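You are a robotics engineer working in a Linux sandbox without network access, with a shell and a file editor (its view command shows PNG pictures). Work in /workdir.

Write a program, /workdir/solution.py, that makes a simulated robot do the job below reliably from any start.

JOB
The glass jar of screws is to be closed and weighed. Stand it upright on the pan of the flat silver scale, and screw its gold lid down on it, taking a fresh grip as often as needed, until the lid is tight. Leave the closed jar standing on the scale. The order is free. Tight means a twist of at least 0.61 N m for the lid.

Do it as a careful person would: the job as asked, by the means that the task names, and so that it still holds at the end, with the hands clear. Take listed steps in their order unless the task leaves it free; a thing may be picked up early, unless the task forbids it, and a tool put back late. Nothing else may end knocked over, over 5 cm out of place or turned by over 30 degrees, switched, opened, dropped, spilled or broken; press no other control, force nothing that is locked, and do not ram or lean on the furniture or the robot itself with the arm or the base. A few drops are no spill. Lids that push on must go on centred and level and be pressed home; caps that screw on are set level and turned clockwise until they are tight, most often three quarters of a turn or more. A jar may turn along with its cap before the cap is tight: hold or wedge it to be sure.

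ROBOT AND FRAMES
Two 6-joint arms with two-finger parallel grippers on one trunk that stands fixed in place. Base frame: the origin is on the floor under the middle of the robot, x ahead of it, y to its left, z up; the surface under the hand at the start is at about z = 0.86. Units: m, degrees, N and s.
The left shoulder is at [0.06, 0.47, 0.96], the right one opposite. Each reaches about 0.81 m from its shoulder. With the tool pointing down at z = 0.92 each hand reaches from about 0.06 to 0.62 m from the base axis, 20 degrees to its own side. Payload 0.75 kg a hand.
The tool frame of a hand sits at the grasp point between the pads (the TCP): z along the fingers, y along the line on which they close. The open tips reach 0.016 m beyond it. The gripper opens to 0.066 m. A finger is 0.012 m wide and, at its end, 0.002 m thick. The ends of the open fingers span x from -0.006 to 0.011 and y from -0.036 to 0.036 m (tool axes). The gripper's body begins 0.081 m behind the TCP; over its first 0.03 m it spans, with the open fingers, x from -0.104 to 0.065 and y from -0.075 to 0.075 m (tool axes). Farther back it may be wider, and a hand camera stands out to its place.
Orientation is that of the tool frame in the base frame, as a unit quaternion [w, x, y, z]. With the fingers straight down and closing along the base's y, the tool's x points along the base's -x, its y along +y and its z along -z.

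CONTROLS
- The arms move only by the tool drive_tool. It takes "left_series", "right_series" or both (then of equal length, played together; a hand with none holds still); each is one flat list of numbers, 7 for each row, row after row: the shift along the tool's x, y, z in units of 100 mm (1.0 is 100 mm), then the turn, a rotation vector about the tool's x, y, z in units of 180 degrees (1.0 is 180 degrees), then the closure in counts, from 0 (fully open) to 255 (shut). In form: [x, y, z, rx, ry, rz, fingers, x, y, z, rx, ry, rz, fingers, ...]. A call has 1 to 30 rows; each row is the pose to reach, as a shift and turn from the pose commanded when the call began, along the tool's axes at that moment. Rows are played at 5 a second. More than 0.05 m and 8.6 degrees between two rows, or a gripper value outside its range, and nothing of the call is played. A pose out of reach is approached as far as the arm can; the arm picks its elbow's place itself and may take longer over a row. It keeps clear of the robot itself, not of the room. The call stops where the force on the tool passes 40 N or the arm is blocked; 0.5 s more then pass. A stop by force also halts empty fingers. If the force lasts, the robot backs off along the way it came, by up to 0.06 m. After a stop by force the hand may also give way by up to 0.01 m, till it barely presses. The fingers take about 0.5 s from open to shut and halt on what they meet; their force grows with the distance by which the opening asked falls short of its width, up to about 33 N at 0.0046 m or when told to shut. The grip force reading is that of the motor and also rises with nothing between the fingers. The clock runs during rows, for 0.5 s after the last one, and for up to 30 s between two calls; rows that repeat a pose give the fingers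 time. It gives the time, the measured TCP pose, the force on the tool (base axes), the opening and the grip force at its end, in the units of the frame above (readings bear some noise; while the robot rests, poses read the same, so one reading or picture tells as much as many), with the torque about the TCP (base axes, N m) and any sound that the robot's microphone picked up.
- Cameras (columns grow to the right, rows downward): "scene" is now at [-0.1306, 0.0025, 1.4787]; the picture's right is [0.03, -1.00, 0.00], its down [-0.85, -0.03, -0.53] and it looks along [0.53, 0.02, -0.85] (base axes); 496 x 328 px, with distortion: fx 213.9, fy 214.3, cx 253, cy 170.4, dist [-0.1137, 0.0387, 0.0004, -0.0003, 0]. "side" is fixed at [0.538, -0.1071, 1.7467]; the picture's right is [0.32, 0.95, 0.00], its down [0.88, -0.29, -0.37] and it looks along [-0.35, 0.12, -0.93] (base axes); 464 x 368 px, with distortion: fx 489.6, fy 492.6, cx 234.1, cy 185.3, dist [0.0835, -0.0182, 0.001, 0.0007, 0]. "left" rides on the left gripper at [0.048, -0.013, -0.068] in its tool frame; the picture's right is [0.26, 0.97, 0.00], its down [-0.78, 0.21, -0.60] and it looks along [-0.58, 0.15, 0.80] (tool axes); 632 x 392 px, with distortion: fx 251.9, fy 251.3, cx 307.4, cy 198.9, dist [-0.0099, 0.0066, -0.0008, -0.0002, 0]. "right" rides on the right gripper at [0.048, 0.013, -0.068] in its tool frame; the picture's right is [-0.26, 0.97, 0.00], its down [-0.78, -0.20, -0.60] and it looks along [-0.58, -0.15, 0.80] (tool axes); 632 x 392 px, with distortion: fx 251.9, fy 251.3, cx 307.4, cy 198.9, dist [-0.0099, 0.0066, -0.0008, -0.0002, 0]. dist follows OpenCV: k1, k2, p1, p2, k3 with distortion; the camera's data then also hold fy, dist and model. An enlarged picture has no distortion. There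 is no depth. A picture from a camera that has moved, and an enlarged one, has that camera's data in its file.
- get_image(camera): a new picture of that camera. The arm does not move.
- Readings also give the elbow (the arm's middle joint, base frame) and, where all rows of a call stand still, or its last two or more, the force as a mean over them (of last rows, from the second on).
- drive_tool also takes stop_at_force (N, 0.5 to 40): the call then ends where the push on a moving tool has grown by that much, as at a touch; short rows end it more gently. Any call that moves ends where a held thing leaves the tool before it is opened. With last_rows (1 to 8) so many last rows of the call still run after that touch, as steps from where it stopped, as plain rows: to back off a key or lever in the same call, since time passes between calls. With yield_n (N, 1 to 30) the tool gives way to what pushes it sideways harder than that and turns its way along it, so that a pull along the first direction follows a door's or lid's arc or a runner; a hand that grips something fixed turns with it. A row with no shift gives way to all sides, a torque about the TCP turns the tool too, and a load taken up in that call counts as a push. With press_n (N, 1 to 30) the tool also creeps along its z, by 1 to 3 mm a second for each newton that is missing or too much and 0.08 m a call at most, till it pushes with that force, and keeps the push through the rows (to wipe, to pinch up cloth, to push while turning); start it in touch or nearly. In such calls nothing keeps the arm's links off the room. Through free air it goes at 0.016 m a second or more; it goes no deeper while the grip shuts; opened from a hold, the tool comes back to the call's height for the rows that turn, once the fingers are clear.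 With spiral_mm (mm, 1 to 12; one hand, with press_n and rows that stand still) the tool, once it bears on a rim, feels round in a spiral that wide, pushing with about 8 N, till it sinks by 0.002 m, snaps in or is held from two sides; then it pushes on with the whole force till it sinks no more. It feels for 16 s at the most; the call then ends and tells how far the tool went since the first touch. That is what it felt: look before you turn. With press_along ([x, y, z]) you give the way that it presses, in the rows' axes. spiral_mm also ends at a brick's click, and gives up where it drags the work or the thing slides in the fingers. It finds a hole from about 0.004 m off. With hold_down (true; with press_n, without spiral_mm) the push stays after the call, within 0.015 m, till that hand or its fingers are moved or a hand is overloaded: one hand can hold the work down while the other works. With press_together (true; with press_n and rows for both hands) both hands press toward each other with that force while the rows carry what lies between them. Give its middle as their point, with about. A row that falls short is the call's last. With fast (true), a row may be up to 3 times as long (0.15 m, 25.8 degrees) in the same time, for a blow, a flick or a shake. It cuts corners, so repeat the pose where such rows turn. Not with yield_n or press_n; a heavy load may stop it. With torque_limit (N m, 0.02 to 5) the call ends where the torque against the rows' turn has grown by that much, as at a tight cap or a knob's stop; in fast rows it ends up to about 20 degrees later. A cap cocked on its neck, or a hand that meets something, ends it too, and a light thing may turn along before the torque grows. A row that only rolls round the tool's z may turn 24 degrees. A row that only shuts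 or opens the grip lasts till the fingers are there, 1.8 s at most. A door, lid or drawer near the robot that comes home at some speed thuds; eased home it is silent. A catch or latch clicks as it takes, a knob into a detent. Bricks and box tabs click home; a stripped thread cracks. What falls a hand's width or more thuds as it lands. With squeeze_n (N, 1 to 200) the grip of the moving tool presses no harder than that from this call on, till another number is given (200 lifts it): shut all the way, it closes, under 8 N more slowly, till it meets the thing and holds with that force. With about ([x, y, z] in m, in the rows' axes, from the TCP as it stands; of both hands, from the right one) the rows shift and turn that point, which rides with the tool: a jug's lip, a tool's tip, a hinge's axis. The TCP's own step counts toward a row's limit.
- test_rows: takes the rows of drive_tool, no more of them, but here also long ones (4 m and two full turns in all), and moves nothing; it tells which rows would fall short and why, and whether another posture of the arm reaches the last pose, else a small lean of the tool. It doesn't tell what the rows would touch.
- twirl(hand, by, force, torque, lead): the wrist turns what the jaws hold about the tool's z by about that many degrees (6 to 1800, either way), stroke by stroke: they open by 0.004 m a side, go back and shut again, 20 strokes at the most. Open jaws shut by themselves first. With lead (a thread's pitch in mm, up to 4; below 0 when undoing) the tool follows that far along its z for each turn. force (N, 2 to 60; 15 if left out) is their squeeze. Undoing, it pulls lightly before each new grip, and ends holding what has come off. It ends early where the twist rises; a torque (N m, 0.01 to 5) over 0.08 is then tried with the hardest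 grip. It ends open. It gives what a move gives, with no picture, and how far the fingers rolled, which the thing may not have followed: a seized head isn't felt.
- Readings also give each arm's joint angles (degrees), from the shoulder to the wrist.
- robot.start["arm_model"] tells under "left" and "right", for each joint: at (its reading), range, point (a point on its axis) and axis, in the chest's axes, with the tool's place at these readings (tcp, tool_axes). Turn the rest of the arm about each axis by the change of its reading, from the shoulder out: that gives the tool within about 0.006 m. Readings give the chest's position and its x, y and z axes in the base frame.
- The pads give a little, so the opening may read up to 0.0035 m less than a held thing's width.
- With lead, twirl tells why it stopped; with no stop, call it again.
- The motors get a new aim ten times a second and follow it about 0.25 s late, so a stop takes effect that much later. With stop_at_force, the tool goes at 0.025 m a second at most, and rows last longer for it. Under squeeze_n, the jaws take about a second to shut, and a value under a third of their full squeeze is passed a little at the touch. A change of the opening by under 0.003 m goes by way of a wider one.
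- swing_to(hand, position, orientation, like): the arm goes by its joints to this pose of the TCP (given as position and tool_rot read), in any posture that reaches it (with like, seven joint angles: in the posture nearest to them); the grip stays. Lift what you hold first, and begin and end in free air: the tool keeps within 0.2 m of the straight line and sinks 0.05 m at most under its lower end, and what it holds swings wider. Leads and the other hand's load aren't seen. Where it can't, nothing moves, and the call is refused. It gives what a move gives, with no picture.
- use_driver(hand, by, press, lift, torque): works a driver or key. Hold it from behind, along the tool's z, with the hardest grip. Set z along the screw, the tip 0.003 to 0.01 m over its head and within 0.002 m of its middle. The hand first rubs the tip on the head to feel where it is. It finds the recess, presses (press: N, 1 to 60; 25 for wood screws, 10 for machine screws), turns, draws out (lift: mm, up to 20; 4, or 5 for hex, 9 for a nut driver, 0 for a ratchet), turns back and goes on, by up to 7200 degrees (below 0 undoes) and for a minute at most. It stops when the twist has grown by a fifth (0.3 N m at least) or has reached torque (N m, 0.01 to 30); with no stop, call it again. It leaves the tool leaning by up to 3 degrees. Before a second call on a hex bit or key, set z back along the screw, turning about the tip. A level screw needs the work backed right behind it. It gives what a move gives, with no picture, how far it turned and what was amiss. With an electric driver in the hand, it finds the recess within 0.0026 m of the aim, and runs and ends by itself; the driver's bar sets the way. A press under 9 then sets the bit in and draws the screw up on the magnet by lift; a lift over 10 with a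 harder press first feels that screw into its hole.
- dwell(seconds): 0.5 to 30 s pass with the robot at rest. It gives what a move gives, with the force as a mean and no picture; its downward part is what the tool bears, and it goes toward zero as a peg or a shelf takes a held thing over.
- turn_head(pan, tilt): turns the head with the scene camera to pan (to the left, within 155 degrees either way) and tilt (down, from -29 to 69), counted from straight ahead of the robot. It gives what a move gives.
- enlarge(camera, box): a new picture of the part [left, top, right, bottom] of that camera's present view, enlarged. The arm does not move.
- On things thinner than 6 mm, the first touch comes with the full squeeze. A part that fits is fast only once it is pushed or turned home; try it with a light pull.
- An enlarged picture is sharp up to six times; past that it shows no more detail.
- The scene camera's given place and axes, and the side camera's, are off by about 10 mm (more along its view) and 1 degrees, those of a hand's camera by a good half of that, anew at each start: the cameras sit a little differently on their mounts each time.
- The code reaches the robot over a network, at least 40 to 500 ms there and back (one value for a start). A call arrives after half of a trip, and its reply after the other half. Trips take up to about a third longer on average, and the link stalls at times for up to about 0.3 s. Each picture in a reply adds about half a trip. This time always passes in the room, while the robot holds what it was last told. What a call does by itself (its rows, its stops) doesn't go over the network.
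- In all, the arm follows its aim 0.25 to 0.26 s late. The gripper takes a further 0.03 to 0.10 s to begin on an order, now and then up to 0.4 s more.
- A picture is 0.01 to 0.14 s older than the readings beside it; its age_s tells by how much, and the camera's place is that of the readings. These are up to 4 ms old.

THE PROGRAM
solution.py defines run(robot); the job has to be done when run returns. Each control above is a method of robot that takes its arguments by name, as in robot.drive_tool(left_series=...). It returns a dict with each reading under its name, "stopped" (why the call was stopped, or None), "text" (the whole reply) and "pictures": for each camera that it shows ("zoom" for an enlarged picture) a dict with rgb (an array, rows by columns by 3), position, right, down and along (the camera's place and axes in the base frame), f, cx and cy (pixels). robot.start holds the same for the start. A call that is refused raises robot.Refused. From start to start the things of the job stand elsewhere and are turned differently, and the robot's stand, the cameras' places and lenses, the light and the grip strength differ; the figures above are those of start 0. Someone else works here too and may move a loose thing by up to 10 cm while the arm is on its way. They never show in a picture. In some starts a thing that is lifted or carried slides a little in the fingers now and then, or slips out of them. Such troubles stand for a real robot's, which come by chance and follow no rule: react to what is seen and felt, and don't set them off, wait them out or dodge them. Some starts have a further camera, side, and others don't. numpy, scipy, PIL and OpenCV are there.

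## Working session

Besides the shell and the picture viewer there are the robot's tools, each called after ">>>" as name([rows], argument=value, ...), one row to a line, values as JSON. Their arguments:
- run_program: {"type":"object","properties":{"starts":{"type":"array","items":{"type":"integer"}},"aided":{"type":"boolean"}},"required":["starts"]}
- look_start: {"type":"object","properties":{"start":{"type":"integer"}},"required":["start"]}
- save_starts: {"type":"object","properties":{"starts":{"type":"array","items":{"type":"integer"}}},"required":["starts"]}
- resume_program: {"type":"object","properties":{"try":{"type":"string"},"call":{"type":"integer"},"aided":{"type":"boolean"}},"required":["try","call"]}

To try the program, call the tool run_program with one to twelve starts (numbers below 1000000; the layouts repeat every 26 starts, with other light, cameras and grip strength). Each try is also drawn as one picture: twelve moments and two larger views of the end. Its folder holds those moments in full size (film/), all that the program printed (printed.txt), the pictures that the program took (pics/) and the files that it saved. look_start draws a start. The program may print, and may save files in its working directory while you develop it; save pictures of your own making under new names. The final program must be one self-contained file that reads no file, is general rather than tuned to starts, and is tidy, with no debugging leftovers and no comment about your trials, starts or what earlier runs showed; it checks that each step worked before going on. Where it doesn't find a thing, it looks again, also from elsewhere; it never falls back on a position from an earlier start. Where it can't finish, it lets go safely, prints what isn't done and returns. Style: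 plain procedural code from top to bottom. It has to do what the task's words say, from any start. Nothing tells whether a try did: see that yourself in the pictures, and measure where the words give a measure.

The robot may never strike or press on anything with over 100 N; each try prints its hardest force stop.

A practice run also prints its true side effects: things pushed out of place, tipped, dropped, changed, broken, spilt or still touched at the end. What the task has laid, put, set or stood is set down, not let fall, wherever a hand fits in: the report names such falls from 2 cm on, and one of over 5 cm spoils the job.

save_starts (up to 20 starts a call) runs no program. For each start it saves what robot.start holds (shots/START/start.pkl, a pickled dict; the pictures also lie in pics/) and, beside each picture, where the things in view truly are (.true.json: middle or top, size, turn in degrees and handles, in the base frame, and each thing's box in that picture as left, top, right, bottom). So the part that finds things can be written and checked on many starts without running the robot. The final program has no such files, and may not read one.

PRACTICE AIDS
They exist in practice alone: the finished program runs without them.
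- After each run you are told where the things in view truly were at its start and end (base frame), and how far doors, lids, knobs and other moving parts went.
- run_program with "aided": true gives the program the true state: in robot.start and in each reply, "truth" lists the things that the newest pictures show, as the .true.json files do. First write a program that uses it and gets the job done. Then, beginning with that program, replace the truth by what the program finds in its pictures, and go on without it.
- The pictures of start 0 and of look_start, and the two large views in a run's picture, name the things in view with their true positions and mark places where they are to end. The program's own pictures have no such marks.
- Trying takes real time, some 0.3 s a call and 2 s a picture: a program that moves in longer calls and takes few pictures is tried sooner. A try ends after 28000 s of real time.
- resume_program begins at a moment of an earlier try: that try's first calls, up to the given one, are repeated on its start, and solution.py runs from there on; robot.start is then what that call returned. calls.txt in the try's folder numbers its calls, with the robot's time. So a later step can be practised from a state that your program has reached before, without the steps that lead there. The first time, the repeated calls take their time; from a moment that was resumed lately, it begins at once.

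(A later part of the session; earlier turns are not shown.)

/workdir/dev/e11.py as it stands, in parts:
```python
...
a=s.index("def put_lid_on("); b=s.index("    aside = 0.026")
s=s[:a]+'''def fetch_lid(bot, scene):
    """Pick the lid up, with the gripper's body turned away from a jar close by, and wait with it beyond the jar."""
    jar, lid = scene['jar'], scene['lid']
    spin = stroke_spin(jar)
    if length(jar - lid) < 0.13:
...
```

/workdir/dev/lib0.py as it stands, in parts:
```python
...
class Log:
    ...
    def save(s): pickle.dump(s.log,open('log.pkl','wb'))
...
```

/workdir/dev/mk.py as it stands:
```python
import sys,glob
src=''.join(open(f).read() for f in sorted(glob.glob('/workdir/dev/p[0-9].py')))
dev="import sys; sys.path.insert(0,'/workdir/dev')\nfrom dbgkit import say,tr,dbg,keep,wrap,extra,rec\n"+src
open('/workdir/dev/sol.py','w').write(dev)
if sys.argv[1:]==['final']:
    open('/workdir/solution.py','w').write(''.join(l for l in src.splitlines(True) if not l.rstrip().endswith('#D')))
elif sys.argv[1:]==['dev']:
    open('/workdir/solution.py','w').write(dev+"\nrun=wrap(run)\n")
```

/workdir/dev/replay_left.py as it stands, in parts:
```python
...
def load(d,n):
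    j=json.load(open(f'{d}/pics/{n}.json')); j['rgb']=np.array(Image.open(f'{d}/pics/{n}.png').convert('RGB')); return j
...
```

>>> run_program(starts=[225,226,227,228,229,230,231,232,233], aided=false)

```text
start 225: the program ran to its end; ended at 546 s after 355 calls; force stops 0; side effects: none; picture: runs/028_start225/film.png
truly, at the start (base frame, m): screw jar middle [0.485, -0.031, 0.906], turned -140.0 degrees; kitchen scale pan top [0.418, 0.15, 0.878], turned -90.0 degrees; kitchen scale tare button middle [0.314, 0.095, 0.879], slid to -0.0 (shut 0.0, open 0.002); lid middle [0.3, -0.02, 0.867], turned -90.0 degrees; kitchen scale middle [0.4, 0.15, 0.869], turned -90.0 degrees; test card middle [0.31, 0.325, 0.86], turned 0.0 degrees; label roll middle [0.6, 0.05, 0.886], turned -90.0 degrees; rubber stamp middle [0.6, 0.31, 0.899], turned -80.0 degrees
truly, at the end (base frame, m): screw jar middle [0.416, 0.153, 0.924], turned -119.0 degrees; kitchen scale pan top [0.418, 0.15, 0.878], turned -90.0 degrees; lid middle [0.416, 0.153, 0.967], turned 95.0 degrees; test card middle [0.31, 0.325, 0.86], turned 0.0 degrees; rubber stamp middle [0.6, 0.31, 0.899], turned -80.0 degrees; kitchen scale middle [0.4, 0.15, 0.869], turned -90.0 degrees; microfibre cloth middle [0.412, 0.548, 0.863], its own corners [[0.287, 0.676, 0.863], [0.282, 0.432, 0.864], [0.529, 0.426, 0.863], [0.533, 0.669, 0.864]], 100% lying open; ink pad middle [0.685, 0.32, 0.866], turned -90.0 degrees; kitchen scale tare button middle [0.314, 0.095, 0.879], slid to -0.0 (shut 0.0, open 0.002); dryer heat dial middle [0.731, 0.45, 0.986], turned to -50.0 degrees (shut -50.0, open 50.0); printer power switch middle [0.707, 0.174, 0.945], turned to -25.0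 degrees (shut -25.0, open 25.0); label roll middle [0.6, 0.05, 0.886], turned -90.0 degrees; print key middle [0.712, 0.11, 0.935], slid to -0.0 (shut 0.0, open 0.004); long rail clamp middle [0.593, -0.38, 0.866], turned -90.0 degrees; grey terminal block with a red wire middle [0.594, -0.449, 0.864], turned -90.0 degrees; short rail clamp middle [0.595, -0.353, 0.866], turned -81.0 degrees
truly, parts that move: kitchen scale tare button slides from 0 (shut) to 2 (open) mm: -0 at the start, -0 to -0 on the way, -0 at the end; printer power switch turns from -25 (shut) to 25 (open) degrees: -25 at the start, -25 to -25 on the way, -25 at the end; print key slides from 0 (shut) to 4 (open) mm: -0 at the start, -0 to -0 on the way, -0 at the end; dryer heat dial turns from -50 (shut) to 50 (open) degrees: -50 at the start, -50 to -50 on the way, -50 at the end; dryer heat switch turns from -25 (shut) to 25 (open) degrees: -25 at the start, -25 to -25 on the way, -25 at the end; dryer door turns from 0 (shut) to 110 (open) degrees: 0 at the start, 0 to 0 on the way, 0 at the end; printer lid turns from 0 (shut) to 105 (open) degrees: -0 at the start, -0 to -0 on the way, -0 at the end
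Trouble: the lid does not sit on the neck
The lid is tight: the wrist read 1.02 N m.
The closed jar stands on the scale.

start 226: the program ran to its end; ended at 421 s after 318 calls; force stops 0; side effects: none; picture: runs/028_start226/film.png
truly, at the start (base frame, m): screw jar middle [0.444, -0.218, 0.906], turned 71.0 degrees; kitchen scale pan top [0.418, 0.1, 0.878], turned -90.0 degrees; kitchen scale tare button middle [0.314, 0.045, 0.879], slid to -0.0 (shut 0.0, open 0.002); lid middle [0.3, -0.07, 0.867], turned -90.0 degrees; kitchen scale middle [0.4, 0.1, 0.869], turned -90.0 degrees; short rail clamp middle [0.595, -0.403, 0.866], turned -81.0 degrees; long rail clamp middle [0.593, -0.43, 0.866], turned -90.0 degrees; relay socket middle [0.644, -0.439, 0.899], turned 117.0 degrees; relay socket middle [0.632, -0.423, 0.885], turned -70.0 degrees; relay socket middle [0.618, -0.355, 0.869], turned -89.0 degrees; relay socket middle [0.637, -0.362, 0.885], turned -50.0 degrees; relay socket middle [0.63, -0.419, 0.869], turned -67.0 degrees; grey terminal block with a red wire middle [0.594, -0.499, 0.864], turned -90.0 degrees; relay socket middle [0.667, -0.363, 0.897], turned -106.0 degrees; smoked plug-in relay middle [0.658, -0.456, 0.874], turned -62.0 degrees; test card middle [0.31, 0.275, 0.86], turned 0.0 degrees
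truly, at the end (base frame, m): screw jar middle [0.416, 0.076, 0.924], turned 83.0 degrees; kitchen scale pan top [0.418, 0.1, 0.878], turned -90.0 degrees; test card middle [0.31, 0.275, 0.86], turned 0.0 degrees; rubber stamp middle [0.6, 0.26, 0.899], turned -80.0 degrees; microfibre cloth middle [0.412, 0.498, 0.863], its own corners [[0.287, 0.626, 0.863], [0.282, 0.382, 0.864], [0.529, 0.376, 0.863], [0.533, 0.619, 0.864]], 100% lying open; lid middle [0.416, 0.076, 0.967], turned 13.0 degrees; kitchen scale middle [0.4, 0.1, 0.869], turned -90.0 degrees; ink pad middle [0.685, 0.27, 0.866], turned -90.0 degrees; dryer heat dial middle [0.731, 0.4, 0.986], turned to -50.0 degrees (shut -50.0, open 50.0); dryer heat switch middle [0.726, 0.4, 0.915], turned to -25.0 degrees (shut -25.0, open 25.0); kitchen scale tare button middle [0.314, 0.045, 0.879], slid to -0.0 (shut 0.0, open 0.002); printer power switch middle [0.707, 0.124, 0.945], turned to -25.0 degrees (shut -25.0, open 25.0); dryer door middle [0.73, 0.547, 0.988], turned to 0.0 degrees (shut 0.0, open 110.0); long rail clamp middle [0.593, -0.43, 0.866], turned -90.0 degrees; short rail clamp middle [0.595, -0.403, 0.866], turned -81.0 degrees; grey terminal block with a red wire middle [0.594, -0.499, 0.864], turned -90.0 degrees
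truly, parts that move: kitchen scale tare button slides from 0 (shut) to 2 (open) mm: -0 at the start, -0 to -0 on the way, -0 at the end; dryer heat dial turns from -50 (shut) to 50 (open) degrees: -50 at the start, -50 to -50 on the way, -50 at the end; dryer heat switch turns from -25 (shut) to 25 (open) degrees: -25 at the start, -25 to -25 on the way, -25 at the end; printer power switch turns from -25 (shut) to 25 (open) degrees: -25 at the start, -25 to -25 on the way, -25 at the end; dryer door turns from 0 (shut) to 110 (open) degrees: 0 at the start, 0 to 0 on the way, 0 at the end; print key slides from 0 (shut) to 4 (open) mm: -0 at the start, -0 to -0 on the way, -0 at the end; printer lid turns from 0 (shut) to 105 (open) degrees: -0 at the start, -0 to -0 on the way, -0 at the end; grey push button cap slides from 0 (shut) to 5 (open) mm: -0 at the start, -0 to -0 on the way, -0 at the end
The lid is tight: the wrist read 1.02 N m.
Trouble: the jar has slipped
Trouble: the jar has slipped
The closed jar stands on the scale.

start 227: the program ran to its end; ended at 350 s after 248 calls; force stops 0; side effects: none; picture: runs/028_start227/film.png
truly, at the start (base frame, m): screw jar middle [0.443, -0.107, 0.906], turned -173.0 degrees; kitchen scale pan top [0.418, 0.05, 0.878], turned -90.0 degrees; kitchen scale tare button middle [0.314, -0.005, 0.879], slid to -0.0 (shut 0.0, open 0.002); lid middle [0.3, -0.12, 0.867], turned -90.0 degrees; kitchen scale middle [0.4, 0.05, 0.869], turned -90.0 degrees; test card middle [0.31, 0.225, 0.86], turned 0.0 degrees; label roll middle [0.6, -0.05, 0.886], turned -90.0 degrees; rubber stamp middle [0.6, 0.21, 0.899], turned -80.0 degrees; printer power switch middle [0.707, 0.074,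 0.945], turned to -25.0 degrees (shut -25.0, open 25.0)
truly, at the end (base frame, m): screw jar middle [0.427, 0.04, 0.924], turned -166.0 degrees; kitchen scale pan top [0.418, 0.05, 0.878], turned -90.0 degrees; microfibre cloth middle [0.412, 0.448, 0.863], its own corners [[0.287, 0.576, 0.863], [0.282, 0.332, 0.864], [0.529, 0.326, 0.863], [0.533, 0.569, 0.864]], 100% lying open; test card middle [0.31, 0.225, 0.86], turned 0.0 degrees; rubber stamp middle [0.6, 0.21, 0.899], turned -80.0 degrees; lid middle [0.427, 0.04, 0.967], turned 48.0 degrees; dryer heat dial middle [0.731, 0.35, 0.986], turned to -50.0 degrees (shut -50.0, open 50.0); dryer heat switch middle [0.726, 0.35, 0.915], turned to -25.0 degrees (shut -25.0, open 25.0); ink pad middle [0.685, 0.22, 0.866], turned -90.0 degrees; kitchen scale middle [0.4, 0.05, 0.869], turned -90.0 degrees; dryer door middle [0.729, 0.498, 0.988], turned to 0.0 degrees (shut 0.0, open 110.0); printer power switch middle [0.707, 0.074, 0.945], turned to -25.0 degrees (shut -25.0, open 25.0); kitchen scale tare button middle [0.314, -0.005, 0.879], slid to -0.0 (shut 0.0, open 0.002); long rail clamp middle [0.593, -0.48, 0.866], turned -90.0 degrees; short rail clamp middle [0.595, -0.453, 0.866], turned -81.0 degrees; relay socket middle [0.618, -0.405, 0.869], turned -89.0 degrees
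truly, parts that move: kitchen scale tare button slides from 0 (shut) to 2 (open) mm: -0 at the start, -0 to -0 on the way, -0 at the end; printer power switch turns from -25 (shut) to 25 (open) degrees: -25 at the start, -25 to -25 on the way, -25 at the end; dryer heat dial turns from -50 (shut) to 50 (open) degrees: -50 at the start, -50 to -50 on the way, -50 at the end; dryer heat switch turns from -25 (shut) to 25 (open) degrees: -25 at the start, -25 to -25 on the way, -25 at the end; dryer door turns from 0 (shut) to 110 (open) degrees: 0 at the start, 0 to 0 on the way, 0 at the end; print key slides from 0 (shut) to 4 (open) mm: -0 at the start, -0 to -0 on the way, -0 at the end; printer lid turns from 0 (shut) to 105 (open) degrees: -0 at the start, -0 to -0 on the way, -0 at the end
The lid is tight: the wrist read 0.90 N m.
The closed jar stands on the scale.

start 228: the program ran to its end; ended at 489 s after 311 calls; force stops 0; side effects: none; picture: runs/028_start228/film.png
truly, at the start (base frame, m): screw jar middle [0.262, -0.159, 0.906], turned -145.0 degrees; kitchen scale pan top [0.418, 0.1, 0.878], turned -90.0 degrees; microfibre cloth middle [0.412, 0.498, 0.863], its own corners [[0.287, 0.626, 0.863], [0.282, 0.382, 0.864], [0.529, 0.376, 0.863], [0.533, 0.619, 0.864]], 100% lying open; lid middle [0.3, -0.07, 0.867], turned -90.0 degrees; test card middle [0.31, 0.275, 0.86], turned 0.0 degrees; dryer door middle [0.729, 0.548, 0.988], turned to 0.0 degrees (shut 0.0, open 110.0); dryer heat dial middle [0.731, 0.4, 0.986], turned to -50.0 degrees (shut -50.0, open 50.0); rubber stamp middle [0.6, 0.26, 0.899], turned -80.0 degrees; dryer heat switch middle [0.726, 0.4, 0.915], turned to -25.0 degrees (shut -25.0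, open 25.0); kitchen scale tare button middle [0.314, 0.045, 0.879], slid to -0.0 (shut 0.0, open 0.002); short rail clamp middle [0.595, -0.403, 0.866], turned -81.0 degrees; relay socket middle [0.618, -0.355, 0.869], turned -89.0 degrees; relay socket middle [0.637, -0.361, 0.885], turned -50.0 degrees; long rail clamp middle [0.593, -0.43, 0.866], turned -90.0 degrees; relay socket middle [0.632, -0.423, 0.885], turned -70.0 degrees; relay socket middle [0.667, -0.363, 0.897], turned -106.0 degrees
truly, at the end (base frame, m): screw jar middle [0.416, 0.103, 0.924], turned -126.0 degrees; kitchen scale pan top [0.418, 0.1, 0.878], turned -90.0 degrees; test card middle [0.31, 0.275, 0.86], turned 0.0 degrees; microfibre cloth middle [0.412, 0.498, 0.863], its own corners [[0.287, 0.626, 0.863], [0.282, 0.382, 0.864], [0.529, 0.376, 0.863], [0.533, 0.619, 0.864]], 100% lying open; rubber stamp middle [0.6, 0.26, 0.899], turned -80.0 degrees; lid middle [0.416, 0.103, 0.967], turned -178.0 degrees; kitchen scale middle [0.4, 0.1, 0.869], turned -90.0 degrees; dryer heat dial middle [0.731, 0.4, 0.986], turned to -50.0 degrees (shut -50.0, open 50.0); ink pad middle [0.685, 0.27, 0.866], turned -90.0 degrees; dryer heat switch middle [0.726, 0.4, 0.915], turned to -25.0 degrees (shut -25.0, open 25.0); kitchen scale tare button middle [0.314, 0.045, 0.879], slid to -0.0 (shut 0.0, open 0.002); dryer door middle [0.729, 0.548, 0.988], turned to 0.0 degrees (shut 0.0, open 110.0); long rail clamp middle [0.593, -0.43, 0.866], turned -90.0 degrees; short rail clamp middle [0.595, -0.403, 0.866], turned -81.0 degrees; grey terminal block with a red wire middle [0.594, -0.499, 0.864], turned -90.0 degrees; relay socket middle [0.644, -0.439, 0.899], turned 117.0 degrees
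truly, parts that move: dryer door turns from 0 (shut) to 110 (open) degrees: 0 at the start, 0 to 0 on the way, 0 at the end; dryer heat dial turns from -50 (shut) to 50 (open) degrees: -50 at the start, -50 to -50 on the way, -50 at the end; dryer heat switch turns from -25 (shut) to 25 (open) degrees: -25 at the start, -25 to -25 on the way, -25 at the end; kitchen scale tare button slides from 0 (shut) to 2 (open) mm: -0 at the start, -0 to -0 on the way, -0 at the end; print key slides from 0 (shut) to 4 (open) mm: -0 at the start, -0 to -0 on the way, -0 at the end; printer lid turns from 0 (shut) to 105 (open) degrees: -0 at the start, -0 to -0 on the way, -0 at the end; grey push button cap slides from 0 (shut) to 5 (open) mm: -0 at the start, -0 to -0 on the way, -0 at the end; printer power switch turns from -25 (shut) to 25 (open) degrees: -25 at the start, -25 to -25 on the way, -25 at the end
Trouble: the lid does not sit on the neck
The lid is tight: the wrist read 0.98 N m.
The closed jar stands on the scale.

start 229: the program ran to its end; ended at 344 s after 258 calls; force stops 0; side effects: none; picture: runs/028_start229/film.png
truly, at the start (base frame, m): screw jar middle [0.417, 0.009, 0.906], turned 25.0 degrees; kitchen scale pan top [0.418, 0.15, 0.878], turned -90.0 degrees; lid middle [0.3, -0.02, 0.867], turned -90.0 degrees; kitchen scale tare button middle [0.314, 0.095, 0.879], slid to -0.0 (shut 0.0, open 0.002); kitchen scale middle [0.4, 0.15, 0.869], turned -90.0 degrees; test card middle [0.31, 0.325, 0.86], turned 0.0 degrees; label roll middle [0.6, 0.05, 0.886], turned -90.0 degrees
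truly, at the end (base frame, m): screw jar middle [0.419, 0.154, 0.924], turned 42.0 degrees; kitchen scale pan top [0.418, 0.15, 0.878], turned -90.0 degrees; lid middle [0.419, 0.154, 0.967], turned 67.0 degrees; test card middle [0.31, 0.325, 0.86], turned 0.0 degrees; rubber stamp middle [0.6, 0.31, 0.899], turned -80.0 degrees; kitchen scale middle [0.4, 0.15, 0.869], turned -90.0 degrees; microfibre cloth middle [0.412, 0.548, 0.863], its own corners [[0.287, 0.676, 0.863], [0.282, 0.432, 0.864], [0.529, 0.426, 0.863], [0.533, 0.669, 0.864]], 100% lying open; ink pad middle [0.685, 0.32, 0.866], turned -90.0 degrees; kitchen scale tare button middle [0.314, 0.095, 0.879], slid to -0.0 (shut 0.0, open 0.002); dryer heat dial middle [0.731, 0.45, 0.986], turned to -50.0 degrees (shut -50.0, open 50.0); printer power switch middle [0.707, 0.174, 0.945], turned to -25.0 degrees (shut -25.0, open 25.0); dryer heat switch middle [0.726, 0.45, 0.915], turned to -25.0 degrees (shut -25.0, open 25.0); label roll middle [0.6, 0.05, 0.886], turned -90.0 degrees; print key middle [0.712, 0.11, 0.935], slid to -0.0 (shut 0.0, open 0.004); long rail clamp middle [0.593, -0.38, 0.866], turned -90.0 degrees; grey terminal block with a red wire middle [0.594, -0.449, 0.864], turned -90.0 degrees
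truly, parts that move: kitchen scale tare button slides from 0 (shut) to 2 (open) mm: -0 at the start, -0 to -0 on the way, -0 at the end; dryer heat dial turns from -50 (shut) to 50 (open) degrees: -50 at the start, -50 to -50 on the way, -50 at the end; printer power switch turns from -25 (shut) to 25 (open) degrees: -25 at the start, -25 to -25 on the way, -25 at the end; dryer heat switch turns from -25 (shut) to 25 (open) degrees: -25 at the start, -25 to -25 on the way, -25 at the end; print key slides from 0 (shut) to 4 (open) mm: -0 at the start, -0 to -0 on the way, -0 at the end; dryer door turns from 0 (shut) to 110 (open) degrees: 0 at the start, 0 to 0 on the way, 0 at the end; printer lid turns from 0 (shut) to 105 (open) degrees: -0 at the start, -0 to -0 on the way, -0 at the end
The lid is tight: the wrist read 0.96 N m.
The closed jar stands on the scale.

start 230: the program ran to its end; ended at 347 s after 232 calls; force stops 0; side effects: none; picture: runs/028_start230/film.png
truly, at the start (base frame, m): screw jar middle [0.396, -0.151, 0.906], turned -104.0 degrees; kitchen scale pan top [0.418, 0.1, 0.878], turned -90.0 degrees; kitchen scale tare button middle [0.314, 0.045, 0.879], slid to -0.0 (shut 0.0, open 0.002); lid middle [0.3, -0.07, 0.867], turned -90.0 degrees; kitchen scale middle [0.4, 0.1, 0.869], turned -90.0 degrees; test card middle [0.31, 0.275, 0.86], turned 0.0 degrees; short rail clamp middle [0.595, -0.403, 0.866], turned -81.0 degrees; relay socket middle [0.618, -0.355, 0.869], turned -89.0 degrees; relay socket middle [0.637, -0.362, 0.885], turned -50.0 degrees; long rail clamp middle [0.593, -0.43, 0.866], turned -90.0 degrees; label roll middle [0.6, 0.0, 0.886], turned -90.0 degrees; relay socket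 middle [0.632, -0.423, 0.885], turned -70.0 degrees; relay socket middle [0.667, -0.363, 0.897], turned -106.0 degrees; relay socket middle [0.644, -0.439, 0.899], turned 117.0 degrees; relay socket middle [0.63, -0.419, 0.869], turned -67.0 degrees; relay socket middle [0.668, -0.354, 0.869], turned -89.0 degrees
truly, at the end (base frame, m): screw jar middle [0.419, 0.101, 0.924], turned -97.0 degrees; kitchen scale pan top [0.418, 0.1, 0.878], turned -90.0 degrees; test card middle [0.31, 0.275, 0.86], turned 0.0 degrees; rubber stamp middle [0.6, 0.26, 0.899], turned -80.0 degrees; lid middle [0.419, 0.101, 0.967], turned 28.0 degrees; microfibre cloth middle [0.412, 0.498, 0.863], its own corners [[0.287, 0.626, 0.863], [0.282, 0.382, 0.864], [0.529, 0.376, 0.863], [0.533, 0.619, 0.864]], 100% lying open; kitchen scale middle [0.4, 0.1, 0.869], turned -90.0 degrees; ink pad middle [0.685, 0.27, 0.866], turned -90.0 degrees; dryer heat dial middle [0.731, 0.4, 0.986], turned to -50.0 degrees (shut -50.0, open 50.0); kitchen scale tare button middle [0.314, 0.045, 0.879], slid to -0.0 (shut 0.0, open 0.002); printer power switch middle [0.707, 0.124, 0.945], turned to -25.0 degrees (shut -25.0, open 25.0); dryer door middle [0.73, 0.547, 0.988], turned to 0.0 degrees (shut 0.0, open 110.0); long rail clamp middle [0.593, -0.43, 0.866], turned -90.0 degrees; short rail clamp middle [0.595, -0.403, 0.866], turned -81.0 degrees; grey terminal block with a red wire middle [0.594, -0.499, 0.864], turned -90.0 degrees; relay socket middle [0.632, -0.423, 0.885], turned -70.0 degrees
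truly, parts that move: kitchen scale tare button slides from 0 (shut) to 2 (open) mm: -0 at the start, -0 to -0 on the way, -0 at the end; dryer heat dial turns from -50 (shut) to 50 (open) degrees: -50 at the start, -50 to -50 on the way, -50 at the end; printer power switch turns from -25 (shut) to 25 (open) degrees: -25 at the start, -25 to -25 on the way, -25 at the end; dryer door turns from 0 (shut) to 110 (open) degrees: 0 at the start, 0 to 0 on the way, 0 at the end; print key slides from 0 (shut) to 4 (open) mm: -0 at the start, -0 to -0 on the way, -0 at the end; printer lid turns from 0 (shut) to 105 (open) degrees: -0 at the start, -0 to -0 on the way, -0 at the end; grey push button cap slides from 0 (shut) to 5 (open) mm: -0 at the start, -0 to -0 on the way, -0 at the end
The lid is tight: the wrist read 0.90 N m.
The closed jar stands on the scale.

start 231: the program ran to its end; ended at 298 s after 232 calls; force stops 0; side effects: none; picture: runs/028_start231/film.png
truly, at the start (base frame, m): screw jar middle [0.327, -0.185, 0.906], turned -163.0 degrees; kitchen scale pan top [0.418, 0.1, 0.878], turned -90.0 degrees; microfibre cloth middle [0.412, 0.498, 0.863], its own corners [[0.287, 0.626, 0.863], [0.282, 0.382, 0.864], [0.529, 0.376, 0.863], [0.533, 0.619, 0.864]], 100% lying open; lid middle [0.3, -0.07, 0.867], turned -90.0 degrees; test card middle [0.31, 0.275, 0.86], turned 0.0 degrees; dryer door middle [0.73, 0.547, 0.988], turned to 0.0 degrees (shut 0.0, open 110.0); dryer heat dial middle [0.731, 0.4, 0.986], turned to -50.0 degrees (shut -50.0, open 50.0); rubber stamp middle [0.6, 0.26, 0.899], turned -80.0 degrees; short rail clamp middle [0.595, -0.403, 0.866], turned -81.0 degrees; relay socket middle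 [0.618, -0.355, 0.869], turned -89.0 degrees; relay socket middle [0.637, -0.362, 0.885], turned -50.0 degrees; long rail clamp middle [0.593, -0.43, 0.866], turned -90.0 degrees; dryer heat switch middle [0.726, 0.4, 0.915], turned to -25.0 degrees (shut -25.0, open 25.0); relay socket middle [0.632, -0.423, 0.885], turned -70.0 degrees; relay socket middle [0.667, -0.363, 0.897], turned -106.0 degrees; kitchen scale tare button middle [0.314, 0.045, 0.879], slid to -0.0 (shut 0.0, open 0.002)
truly, at the end (base frame, m): screw jar middle [0.42, 0.108, 0.924], turned -142.0 degrees; kitchen scale pan top [0.418, 0.1, 0.878], turned -90.0 degrees; test card middle [0.31, 0.275, 0.86], turned 0.0 degrees; rubber stamp middle [0.6, 0.26, 0.899], turned -80.0 degrees; lid middle [0.42, 0.108, 0.967], turned 18.0 degrees; microfibre cloth middle [0.412, 0.498, 0.863], its own corners [[0.287, 0.626, 0.863], [0.282, 0.382, 0.864], [0.529, 0.376, 0.863], [0.533, 0.619, 0.864]], 100% lying open; kitchen scale middle [0.4, 0.1, 0.869], turned -90.0 degrees; ink pad middle [0.685, 0.27, 0.866], turned -90.0 degrees; dryer heat dial middle [0.731, 0.4, 0.986], turned to -50.0 degrees (shut -50.0, open 50.0); dryer heat switch middle [0.726, 0.4, 0.915], turned to -25.0 degrees (shut -25.0, open 25.0); kitchen scale tare button middle [0.314, 0.045, 0.879], slid to -0.0 (shut 0.0, open 0.002); printer power switch middle [0.707, 0.124, 0.945], turned to -25.0 degrees (shut -25.0, open 25.0); dryer door middle [0.73, 0.547, 0.988], turned to 0.0 degrees (shut 0.0, open 110.0); long rail clamp middle [0.593, -0.43, 0.866], turned -90.0 degrees; short rail clamp middle [0.595, -0.403, 0.866], turned -81.0 degrees; grey terminal block with a red wire middle [0.594, -0.499, 0.864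], turned -90.0 degrees
truly, parts that move: dryer door turns from 0 (shut) to 110 (open) degrees: 0 at the start, 0 to 0 on the way, 0 at the end; dryer heat dial turns from -50 (shut) to 50 (open) degrees: -50 at the start, -50 to -50 on the way, -50 at the end; dryer heat switch turns from -25 (shut) to 25 (open) degrees: -25 at the start, -25 to -25 on the way, -25 at the end; kitchen scale tare button slides from 0 (shut) to 2 (open) mm: -0 at the start, -0 to -0 on the way, -0 at the end; printer power switch turns from -25 (shut) to 25 (open) degrees: -25 at the start, -25 to -25 on the way, -25 at the end; print key slides from 0 (shut) to 4 (open) mm: -0 at the start, -0 to -0 on the way, -0 at the end; printer lid turns from 0 (shut) to 105 (open) degrees: -0 at the start, -0 to -0 on the way, -0 at the end; grey push button cap slides from 0 (shut) to 5 (open) mm: -0 at the start, -0 to -0 on the way, -0 at the end
The lid is tight: the wrist read 1.04 N m.
The closed jar stands on the scale.

start 232: the program ran to its end; ended at 354 s after 262 calls; force stops 0; side effects: none; picture: runs/028_start232/film.png
truly, at the start (base frame, m): screw jar middle [0.287, -0.241, 0.906], turned 74.0 degrees; kitchen scale pan top [0.418, 0.1, 0.878], turned -90.0 degrees; microfibre cloth middle [0.412, 0.498, 0.863], its own corners [[0.287, 0.626, 0.863], [0.282, 0.382, 0.864], [0.529, 0.376, 0.863], [0.533, 0.619, 0.864]], 100% lying open; test card middle [0.31, 0.275, 0.86], turned 0.0 degrees; lid middle [0.3, -0.07, 0.867], turned -90.0 degrees
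truly, at the end (base frame, m): screw jar middle [0.415, 0.099, 0.924], turned 103.0 degrees; kitchen scale pan top [0.418, 0.1, 0.878], turned -90.0 degrees; test card middle [0.31, 0.275, 0.86], turned 0.0 degrees; rubber stamp middle [0.6, 0.26, 0.899], turned -80.0 degrees; microfibre cloth middle [0.412, 0.498, 0.863], its own corners [[0.287, 0.626, 0.863], [0.282, 0.382, 0.864], [0.529, 0.376, 0.863], [0.533, 0.619, 0.864]], 100% lying open; lid middle [0.415, 0.099, 0.967], turned 87.0 degrees; kitchen scale middle [0.4, 0.1, 0.869], turned -90.0 degrees; ink pad middle [0.685, 0.27, 0.866], turned -90.0 degrees; dryer heat dial middle [0.731, 0.4, 0.986], turned to -50.0 degrees (shut -50.0, open 50.0); dryer heat switch middle [0.726, 0.4, 0.915], turned to -25.0 degrees (shut -25.0, open 25.0); kitchen scale tare button middle [0.314, 0.045, 0.879], slid to -0.0 (shut 0.0, open 0.002); printer power switch middle [0.707, 0.124, 0.945], turned to -25.0 degrees (shut -25.0, open 25.0); dryer door middle [0.73, 0.547, 0.988], turned to 0.0 degrees (shut 0.0, open 110.0); long rail clamp middle [0.593, -0.43, 0.866], turned -90.0 degrees; short rail clamp middle [0.595, -0.403, 0.866], turned -81.0 degrees; grey terminal block with a red wire middle [0.594, -0.499, 0.864], turned -90.0 degrees
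truly, parts that move: dryer heat dial turns from -50 (shut) to 50 (open) degrees: -50 at the start, -50 to -50 on the way, -50 at the end; dryer heat switch turns from -25 (shut) to 25 (open) degrees: -25 at the start, -25 to -25 on the way, -25 at the end; kitchen scale tare button slides from 0 (shut) to 2 (open) mm: -0 at the start, -0 to -0 on the way, -0 at the end; printer power switch turns from -25 (shut) to 25 (open) degrees: -25 at the start, -25 to -25 on the way, -25 at the end; dryer door turns from 0 (shut) to 110 (open) degrees: 0 at the start, 0 to 0 on the way, 0 at the end; printer lid turns from 0 (shut) to 105 (open) degrees: -0 at the start, -0 to -0 on the way, -0 at the end; grey push button cap slides from 0 (shut) to 5 (open) mm: -0 at the start, -0 to -0 on the way, -0 at the end; print key slides from 0 (shut) to 4 (open) mm: -0 at the start, -0 to -0 on the way, -0 at the end
The lid is tight: the wrist read 1.07 N m.
The closed jar stands on the scale.

start 233: the program ran to its end; ended at 373 s after 237 calls; force stops 0; side effects: none; picture: runs/028_start233/film.png
truly, at the start (base frame, m): screw jar middle [0.426, -0.164, 0.906], turned 18.0 degrees; kitchen scale pan top [0.418, 0.15, 0.878], turned -90.0 degrees; kitchen scale tare button middle [0.314, 0.095, 0.879], slid to -0.0 (shut 0.0, open 0.002); lid middle [0.3, -0.02, 0.867], turned -90.0 degrees; kitchen scale middle [0.4, 0.15, 0.869], turned -90.0 degrees; test card middle [0.31, 0.325, 0.86], turned 0.0 degrees; label roll middle [0.6, 0.05, 0.886], turned -90.0 degrees
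truly, at the end (base frame, m): screw jar middle [0.418, 0.147, 0.924], turned 25.0 degrees; kitchen scale pan top [0.418, 0.15, 0.878], turned -90.0 degrees; lid middle [0.418, 0.147, 0.967], turned -4.0 degrees; test card middle [0.31, 0.325, 0.86], turned 0.0 degrees; rubber stamp middle [0.6, 0.31, 0.899], turned -80.0 degrees; kitchen scale middle [0.4, 0.15, 0.869], turned -90.0 degrees; microfibre cloth middle [0.412, 0.548, 0.863], its own corners [[0.287, 0.676, 0.863], [0.282, 0.432, 0.864], [0.529, 0.426, 0.863], [0.533, 0.669, 0.864]], 100% lying open; ink pad middle [0.685, 0.32, 0.866], turned -90.0 degrees; kitchen scale tare button middle [0.314, 0.095, 0.879], slid to -0.0 (shut 0.0, open 0.002); printer power switch middle [0.707, 0.174, 0.945], turned to -25.0 degrees (shut -25.0, open 25.0); dryer heat dial middle [0.731, 0.45, 0.986], turned to -50.0 degrees (shut -50.0, open 50.0); label roll middle [0.6, 0.05, 0.886], turned -90.0 degrees; print key middle [0.712, 0.11, 0.935], slid to -0.0 (shut 0.0, open 0.004); long rail clamp middle [0.593, -0.38, 0.866], turned -90.0 degrees; grey terminal block with a red wire middle [0.594, -0.449, 0.864], turned -90.0 degrees; short rail clamp middle [0.595, -0.353, 0.866], turned -81.0 degrees
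truly, parts that move: kitchen scale tare button slides from 0 (shut) to 2 (open) mm: -0 at the start, -0 to -0 on the way, -0 at the end; printer power switch turns from -25 (shut) to 25 (open) degrees: -25 at the start, -25 to -25 on the way, -25 at the end; dryer heat dial turns from -50 (shut) to 50 (open) degrees: -50 at the start, -50 to -50 on the way, -50 at the end; print key slides from 0 (shut) to 4 (open) mm: -0 at the start, -0 to -0 on the way, -0 at the end; dryer door turns from 0 (shut) to 110 (open) degrees: 0 at the start, 0 to 0 on the way, 0 at the end; printer lid turns from 0 (shut) to 105 (open) degrees: -0 at the start, -0 to -0 on the way, -0 at the end
The lid is tight: the wrist read 0.98 N m.
The closed jar stands on the scale.
```

```bash
cd /workdir/runs; for s in 225 228; do ls 028_start$s/pics | grep png | sed 's/_zoom.png/z/; s/_scene.png/S/' | head -95 | tr '\n' ' '; echo; done; cd ../dev; python3 mk.py dev
```

```text
000_left.png 000_right.png 000S 000_side.png 006S 007z 008z 009z 010z 011z 012z 013z 014z 015z 018z 020z 022z 026z 055S 056z 057z 058z 059z 060z 061z 062z 063z 064z 065z 068z 070z 073z 077z 079z 082z 084z 100z 102z 104z 107z 109z 111z 115z 128z 129z 134z 135z 144z 147z 177S 178z 179z 180z 181z 182z 183z 184z 185z 186z 187z 189z 191z 194z 197z 199z 201z 205z 212z 214z 216z 218z 220z 222z 224z 233z 234z 236z 237z 242z 244z 253z 264z 278z 303S 304z 305z 306z 307z 308z 309z 310z 311z 314z 316z 318z 
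000_left.png 000_right.png 000S 000_side.png 006S 007z 008z 009z 010z 011z 012z 013z 014z 015z 018z 020z 023z 027z 029z 032z 034z 044z 046z 049z 051z 053z 057z 059z 070z 071z 074z 076z 090z 093z 123S 124z 125z 126z 127z 128z 129z 130z 131z 132z 134z 137z 139z 142z 145z 147z 149z 156z 158z 161z 163z 165z 167z 173z 180z 181z 184z 185z 196z 198z 207z 216z 246S 247z 248z 249z 250z 251z 252z 253z 254z 257z 259z 261z 264z 266z 268z 270z 275z 276z 278z 280z 282z 285z 287z 289z 291z 293z 295z 297z 299z 
```

>>> run_program(starts=[225,228], aided=true)

```text
start 225: the program ran to its end; ended at 455 s after 317 calls; force stops 0; side effects: none; picture: runs/029_start225/film.png
truly, at the start (base frame, m): screw jar middle [0.485, -0.031, 0.906], turned -140.0 degrees; kitchen scale pan top [0.418, 0.15, 0.878], turned -90.0 degrees; kitchen scale tare button middle [0.314, 0.095, 0.879], slid to -0.0 (shut 0.0, open 0.002); lid middle [0.3, -0.02, 0.867], turned -90.0 degrees; kitchen scale middle [0.4, 0.15, 0.869], turned -90.0 degrees; test card middle [0.31, 0.325, 0.86], turned 0.0 degrees; label roll middle [0.6, 0.05, 0.886], turned -90.0 degrees; rubber stamp middle [0.6, 0.31, 0.899], turned -80.0 degrees
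truly, at the end (base frame, m): screw jar middle [0.413, 0.154, 0.924], turned -118.0 degrees; kitchen scale pan top [0.418, 0.15, 0.878], turned -90.0 degrees; lid middle [0.413, 0.154, 0.967], turned -84.0 degrees; test card middle [0.31, 0.325, 0.86], turned 0.0 degrees; rubber stamp middle [0.6, 0.31, 0.899], turned -80.0 degrees; kitchen scale middle [0.4, 0.15, 0.869], turned -90.0 degrees; microfibre cloth middle [0.412, 0.548, 0.863], its own corners [[0.287, 0.676, 0.863], [0.282, 0.432, 0.864], [0.529, 0.426, 0.863], [0.533, 0.669, 0.864]], 100% lying open; ink pad middle [0.685, 0.32, 0.866], turned -90.0 degrees; kitchen scale tare button middle [0.314, 0.095, 0.879], slid to -0.0 (shut 0.0, open 0.002); dryer heat dial middle [0.731, 0.45, 0.986], turned to -50.0 degrees (shut -50.0, open 50.0); printer power switch middle [0.707, 0.174, 0.945], turned to -25.0 degrees (shut -25.0, open 25.0); label roll middle [0.6, 0.05, 0.886], turned -90.0 degrees; print key middle [0.712, 0.11, 0.935], slid to -0.0 (shut 0.0, open 0.004); long rail clamp middle [0.593, -0.38, 0.866], turned -90.0 degrees; grey terminal block with a red wire middle [0.594, -0.449, 0.864], turned -90.0 degrees; short rail clamp middle [0.595, -0.353, 0.866], turned -81.0 degrees
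truly, parts that move: kitchen scale tare button slides from 0 (shut) to 2 (open) mm: -0 at the start, -0 to -0 on the way, -0 at the end; printer power switch turns from -25 (shut) to 25 (open) degrees: -25 at the start, -25 to -25 on the way, -25 at the end; print key slides from 0 (shut) to 4 (open) mm: -0 at the start, -0 to -0 on the way, -0 at the end; dryer heat dial turns from -50 (shut) to 50 (open) degrees: -50 at the start, -50 to -50 on the way, -50 at the end; dryer heat switch turns from -25 (shut) to 25 (open) degrees: -25 at the start, -25 to -25 on the way, -25 at the end; dryer door turns from 0 (shut) to 110 (open) degrees: 0 at the start, 0 to 0 on the way, 0 at the end; printer lid turns from 0 (shut) to 105 (open) degrees: -0 at the start, -0 to -0 on the way, -0 at the end
The lid is tight: the wrist read 0.96 N m.
The closed jar stands on the scale.

start 228: the program ran to its end; ended at 324 s after 224 calls; force stops 0; side effects: none; picture: runs/029_start228/film.png
truly, at the start (base frame, m): screw jar middle [0.262, -0.159, 0.906], turned -145.0 degrees; kitchen scale pan top [0.418, 0.1, 0.878], turned -90.0 degrees; microfibre cloth middle [0.412, 0.498, 0.863], its own corners [[0.287, 0.626, 0.863], [0.282, 0.382, 0.864], [0.529, 0.376, 0.863], [0.533, 0.619, 0.864]], 100% lying open; lid middle [0.3, -0.07, 0.867], turned -90.0 degrees; test card middle [0.31, 0.275, 0.86], turned 0.0 degrees; dryer door middle [0.729, 0.548, 0.988], turned to 0.0 degrees (shut 0.0, open 110.0); dryer heat dial middle [0.731, 0.4, 0.986], turned to -50.0 degrees (shut -50.0, open 50.0); rubber stamp middle [0.6, 0.26, 0.899], turned -80.0 degrees; dryer heat switch middle [0.726, 0.4, 0.915], turned to -25.0 degrees (shut -25.0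, open 25.0); kitchen scale tare button middle [0.314, 0.045, 0.879], slid to -0.0 (shut 0.0, open 0.002); short rail clamp middle [0.595, -0.403, 0.866], turned -81.0 degrees; relay socket middle [0.618, -0.355, 0.869], turned -89.0 degrees; relay socket middle [0.637, -0.361, 0.885], turned -50.0 degrees; long rail clamp middle [0.593, -0.43, 0.866], turned -90.0 degrees; relay socket middle [0.632, -0.423, 0.885], turned -70.0 degrees; relay socket middle [0.667, -0.363, 0.897], turned -106.0 degrees
truly, at the end (base frame, m): screw jar middle [0.416, 0.103, 0.924], turned -116.0 degrees; kitchen scale pan top [0.418, 0.1, 0.878], turned -90.0 degrees; test card middle [0.31, 0.275, 0.86], turned 0.0 degrees; rubber stamp middle [0.6, 0.26, 0.899], turned -80.0 degrees; microfibre cloth middle [0.412, 0.498, 0.863], its own corners [[0.287, 0.626, 0.863], [0.282, 0.382, 0.864], [0.529, 0.376, 0.863], [0.533, 0.619, 0.864]], 100% lying open; lid middle [0.416, 0.103, 0.967], turned 112.0 degrees; kitchen scale middle [0.4, 0.1, 0.869], turned -90.0 degrees; dryer heat dial middle [0.731, 0.4, 0.986], turned to -50.0 degrees (shut -50.0, open 50.0); ink pad middle [0.685, 0.27, 0.866], turned -90.0 degrees; dryer heat switch middle [0.726, 0.4, 0.915], turned to -25.0 degrees (shut -25.0, open 25.0); kitchen scale tare button middle [0.314, 0.045, 0.879], slid to -0.0 (shut 0.0, open 0.002); dryer door middle [0.729, 0.548, 0.988], turned to 0.0 degrees (shut 0.0, open 110.0); long rail clamp middle [0.593, -0.43, 0.866], turned -90.0 degrees; short rail clamp middle [0.595, -0.403, 0.866], turned -81.0 degrees; grey terminal block with a red wire middle [0.594, -0.499, 0.864], turned -90.0 degrees; relay socket middle [0.644, -0.439, 0.899], turned 117.0 degrees
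truly, parts that move: dryer door turns from 0 (shut) to 110 (open) degrees: 0 at the start, 0 to 0 on the way, 0 at the end; dryer heat dial turns from -50 (shut) to 50 (open) degrees: -50 at the start, -50 to -50 on the way, -50 at the end; dryer heat switch turns from -25 (shut) to 25 (open) degrees: -25 at the start, -25 to -25 on the way, -25 at the end; kitchen scale tare button slides from 0 (shut) to 2 (open) mm: -0 at the start, -0 to -0 on the way, -0 at the end; print key slides from 0 (shut) to 4 (open) mm: -0 at the start, -0 to -0 on the way, -0 at the end; printer lid turns from 0 (shut) to 105 (open) degrees: -0 at the start, -0 to -0 on the way, -0 at the end; grey push button cap slides from 0 (shut) to 5 (open) mm: -0 at the start, -0 to -0 on the way, -0 at the end; printer power switch turns from -25 (shut) to 25 (open) degrees: -25 at the start, -25 to -25 on the way, -25 at the end
The lid is tight: the wrist read 0.97 N m.
The closed jar stands on the scale.
```

```bash
cd /workdir/runs; python3 - <<'EOF'
from PIL import Image
import json,numpy as np
rows=[('028_start225',[135,144,147,237,242]),('028_start228',[76,90,93,185,196])]
W=Image.new('RGB',(1500,420))
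for r,(d,ns) in enumerate(rows):
    for c,n in enumerate(ns):
        m=Image.open(f'{d}/pics/{n:03d}_zoom.png').convert('RGB'); m.thumbnail((300,210)); W.paste(m,(300*c,210*r))
        j=json.load(open(f'{d}/pics/{n:03d}_zoom.json')); print(d[-3:],n,j['position'],j['along'])
W.save('/workdir/dev/a.png')
EOF
grep -n -A22 "^def put_lid_on" ../dev/p5.py | grep "#D" | cut -c1-200; sed -n 100,125p 028_start225/calls.txt | tr '\n' ';'; echo; sed -n 56,80p 028_start228/calls.txt | tr '\n' ';'
```

```text
225 135 [0.341, -0.0663, 1.0536] [0.4886, -0.2555, -0.8342]
225 144 [0.3225, -0.0616, 1.0416] [0.5063, -0.2181, -0.8344]
225 147 [0.3223, -0.0731, 1.0415] [0.5122, -0.192, -0.8372]
225 237 [0.3426, -0.064, 1.0542] [0.494, -0.2486, -0.8332]
225 242 [0.3209, -0.0604, 1.0423] [0.5041, -0.2267, -0.8334]
228 76 [0.2452, -0.1407, 1.0536] [0.4428, -0.3149, -0.8395]
228 90 [0.2277, -0.1342, 1.0429] [0.4754, -0.2706, -0.8372]
228 93 [0.2212, -0.1419, 1.0393] [0.496, -0.2458, -0.8328]
228 185 [0.2448, -0.1415, 1.0549] [0.4459, -0.316, -0.8374]
228 196 [0.225, -0.133, 1.0416] [0.4737, -0.2895, -0.8317]
52-        say('press', options, extra())  #D
55-        tr(); say('   over collar', ((place + axes @ offset - collar) * 1000).round(1), ((lid - collar) * 1000).round(1))  #D
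100 150.9 s drive_tool;101 152.5 s drive_tool;102 154.7 s dwell;103 156.0 s drive_tool;104 157.9 s drive_tool;105 160.8 s drive_tool;106 161.1 s enlarge;107 161.4 s enlarge;108 164.0 s drive_tool;109 165.7 s drive_tool;110 167.4 s drive_tool;111 167.6 s enlarge;112 167.9 s enlarge;113 169.8 s drive_tool;114 171.4 s drive_tool;115 172.9 s drive_tool;116 174.6 s drive_tool;117 176.6 s drive_tool;118 178.3 s drive_tool;119 181.4 s drive_tool;120 181.6 s enlarge;121 199.1 s drive_tool;122 199.3 s enlarge;123 201.6 s dwell;124 204.3 s drive_tool;125 206.5 s dwell;
56 89.4 s drive_tool;57 89.6 s enlarge;58 90.0 s enlarge;59 92.6 s drive_tool;60 94.3 s drive_tool;61 94.5 s enlarge;62 94.9 s enlarge;63 96.9 s drive_tool;64 98.6 s drive_tool;65 100.4 s drive_tool;66 102.1 s drive_tool;67 103.6 s drive_tool;68 105.3 s drive_tool;69 107.0 s drive_tool;70 109.0 s drive_tool;71 110.7 s drive_tool;72 113.8 s drive_tool;73 114.0 s enlarge;74 131.5 s drive_tool;75 131.7 s enlarge;76 134.1 s dwell;77 137.7 s drive_tool;78 139.9 s dwell;79 141.2 s drive_tool;80 142.7 s drive_tool;
```

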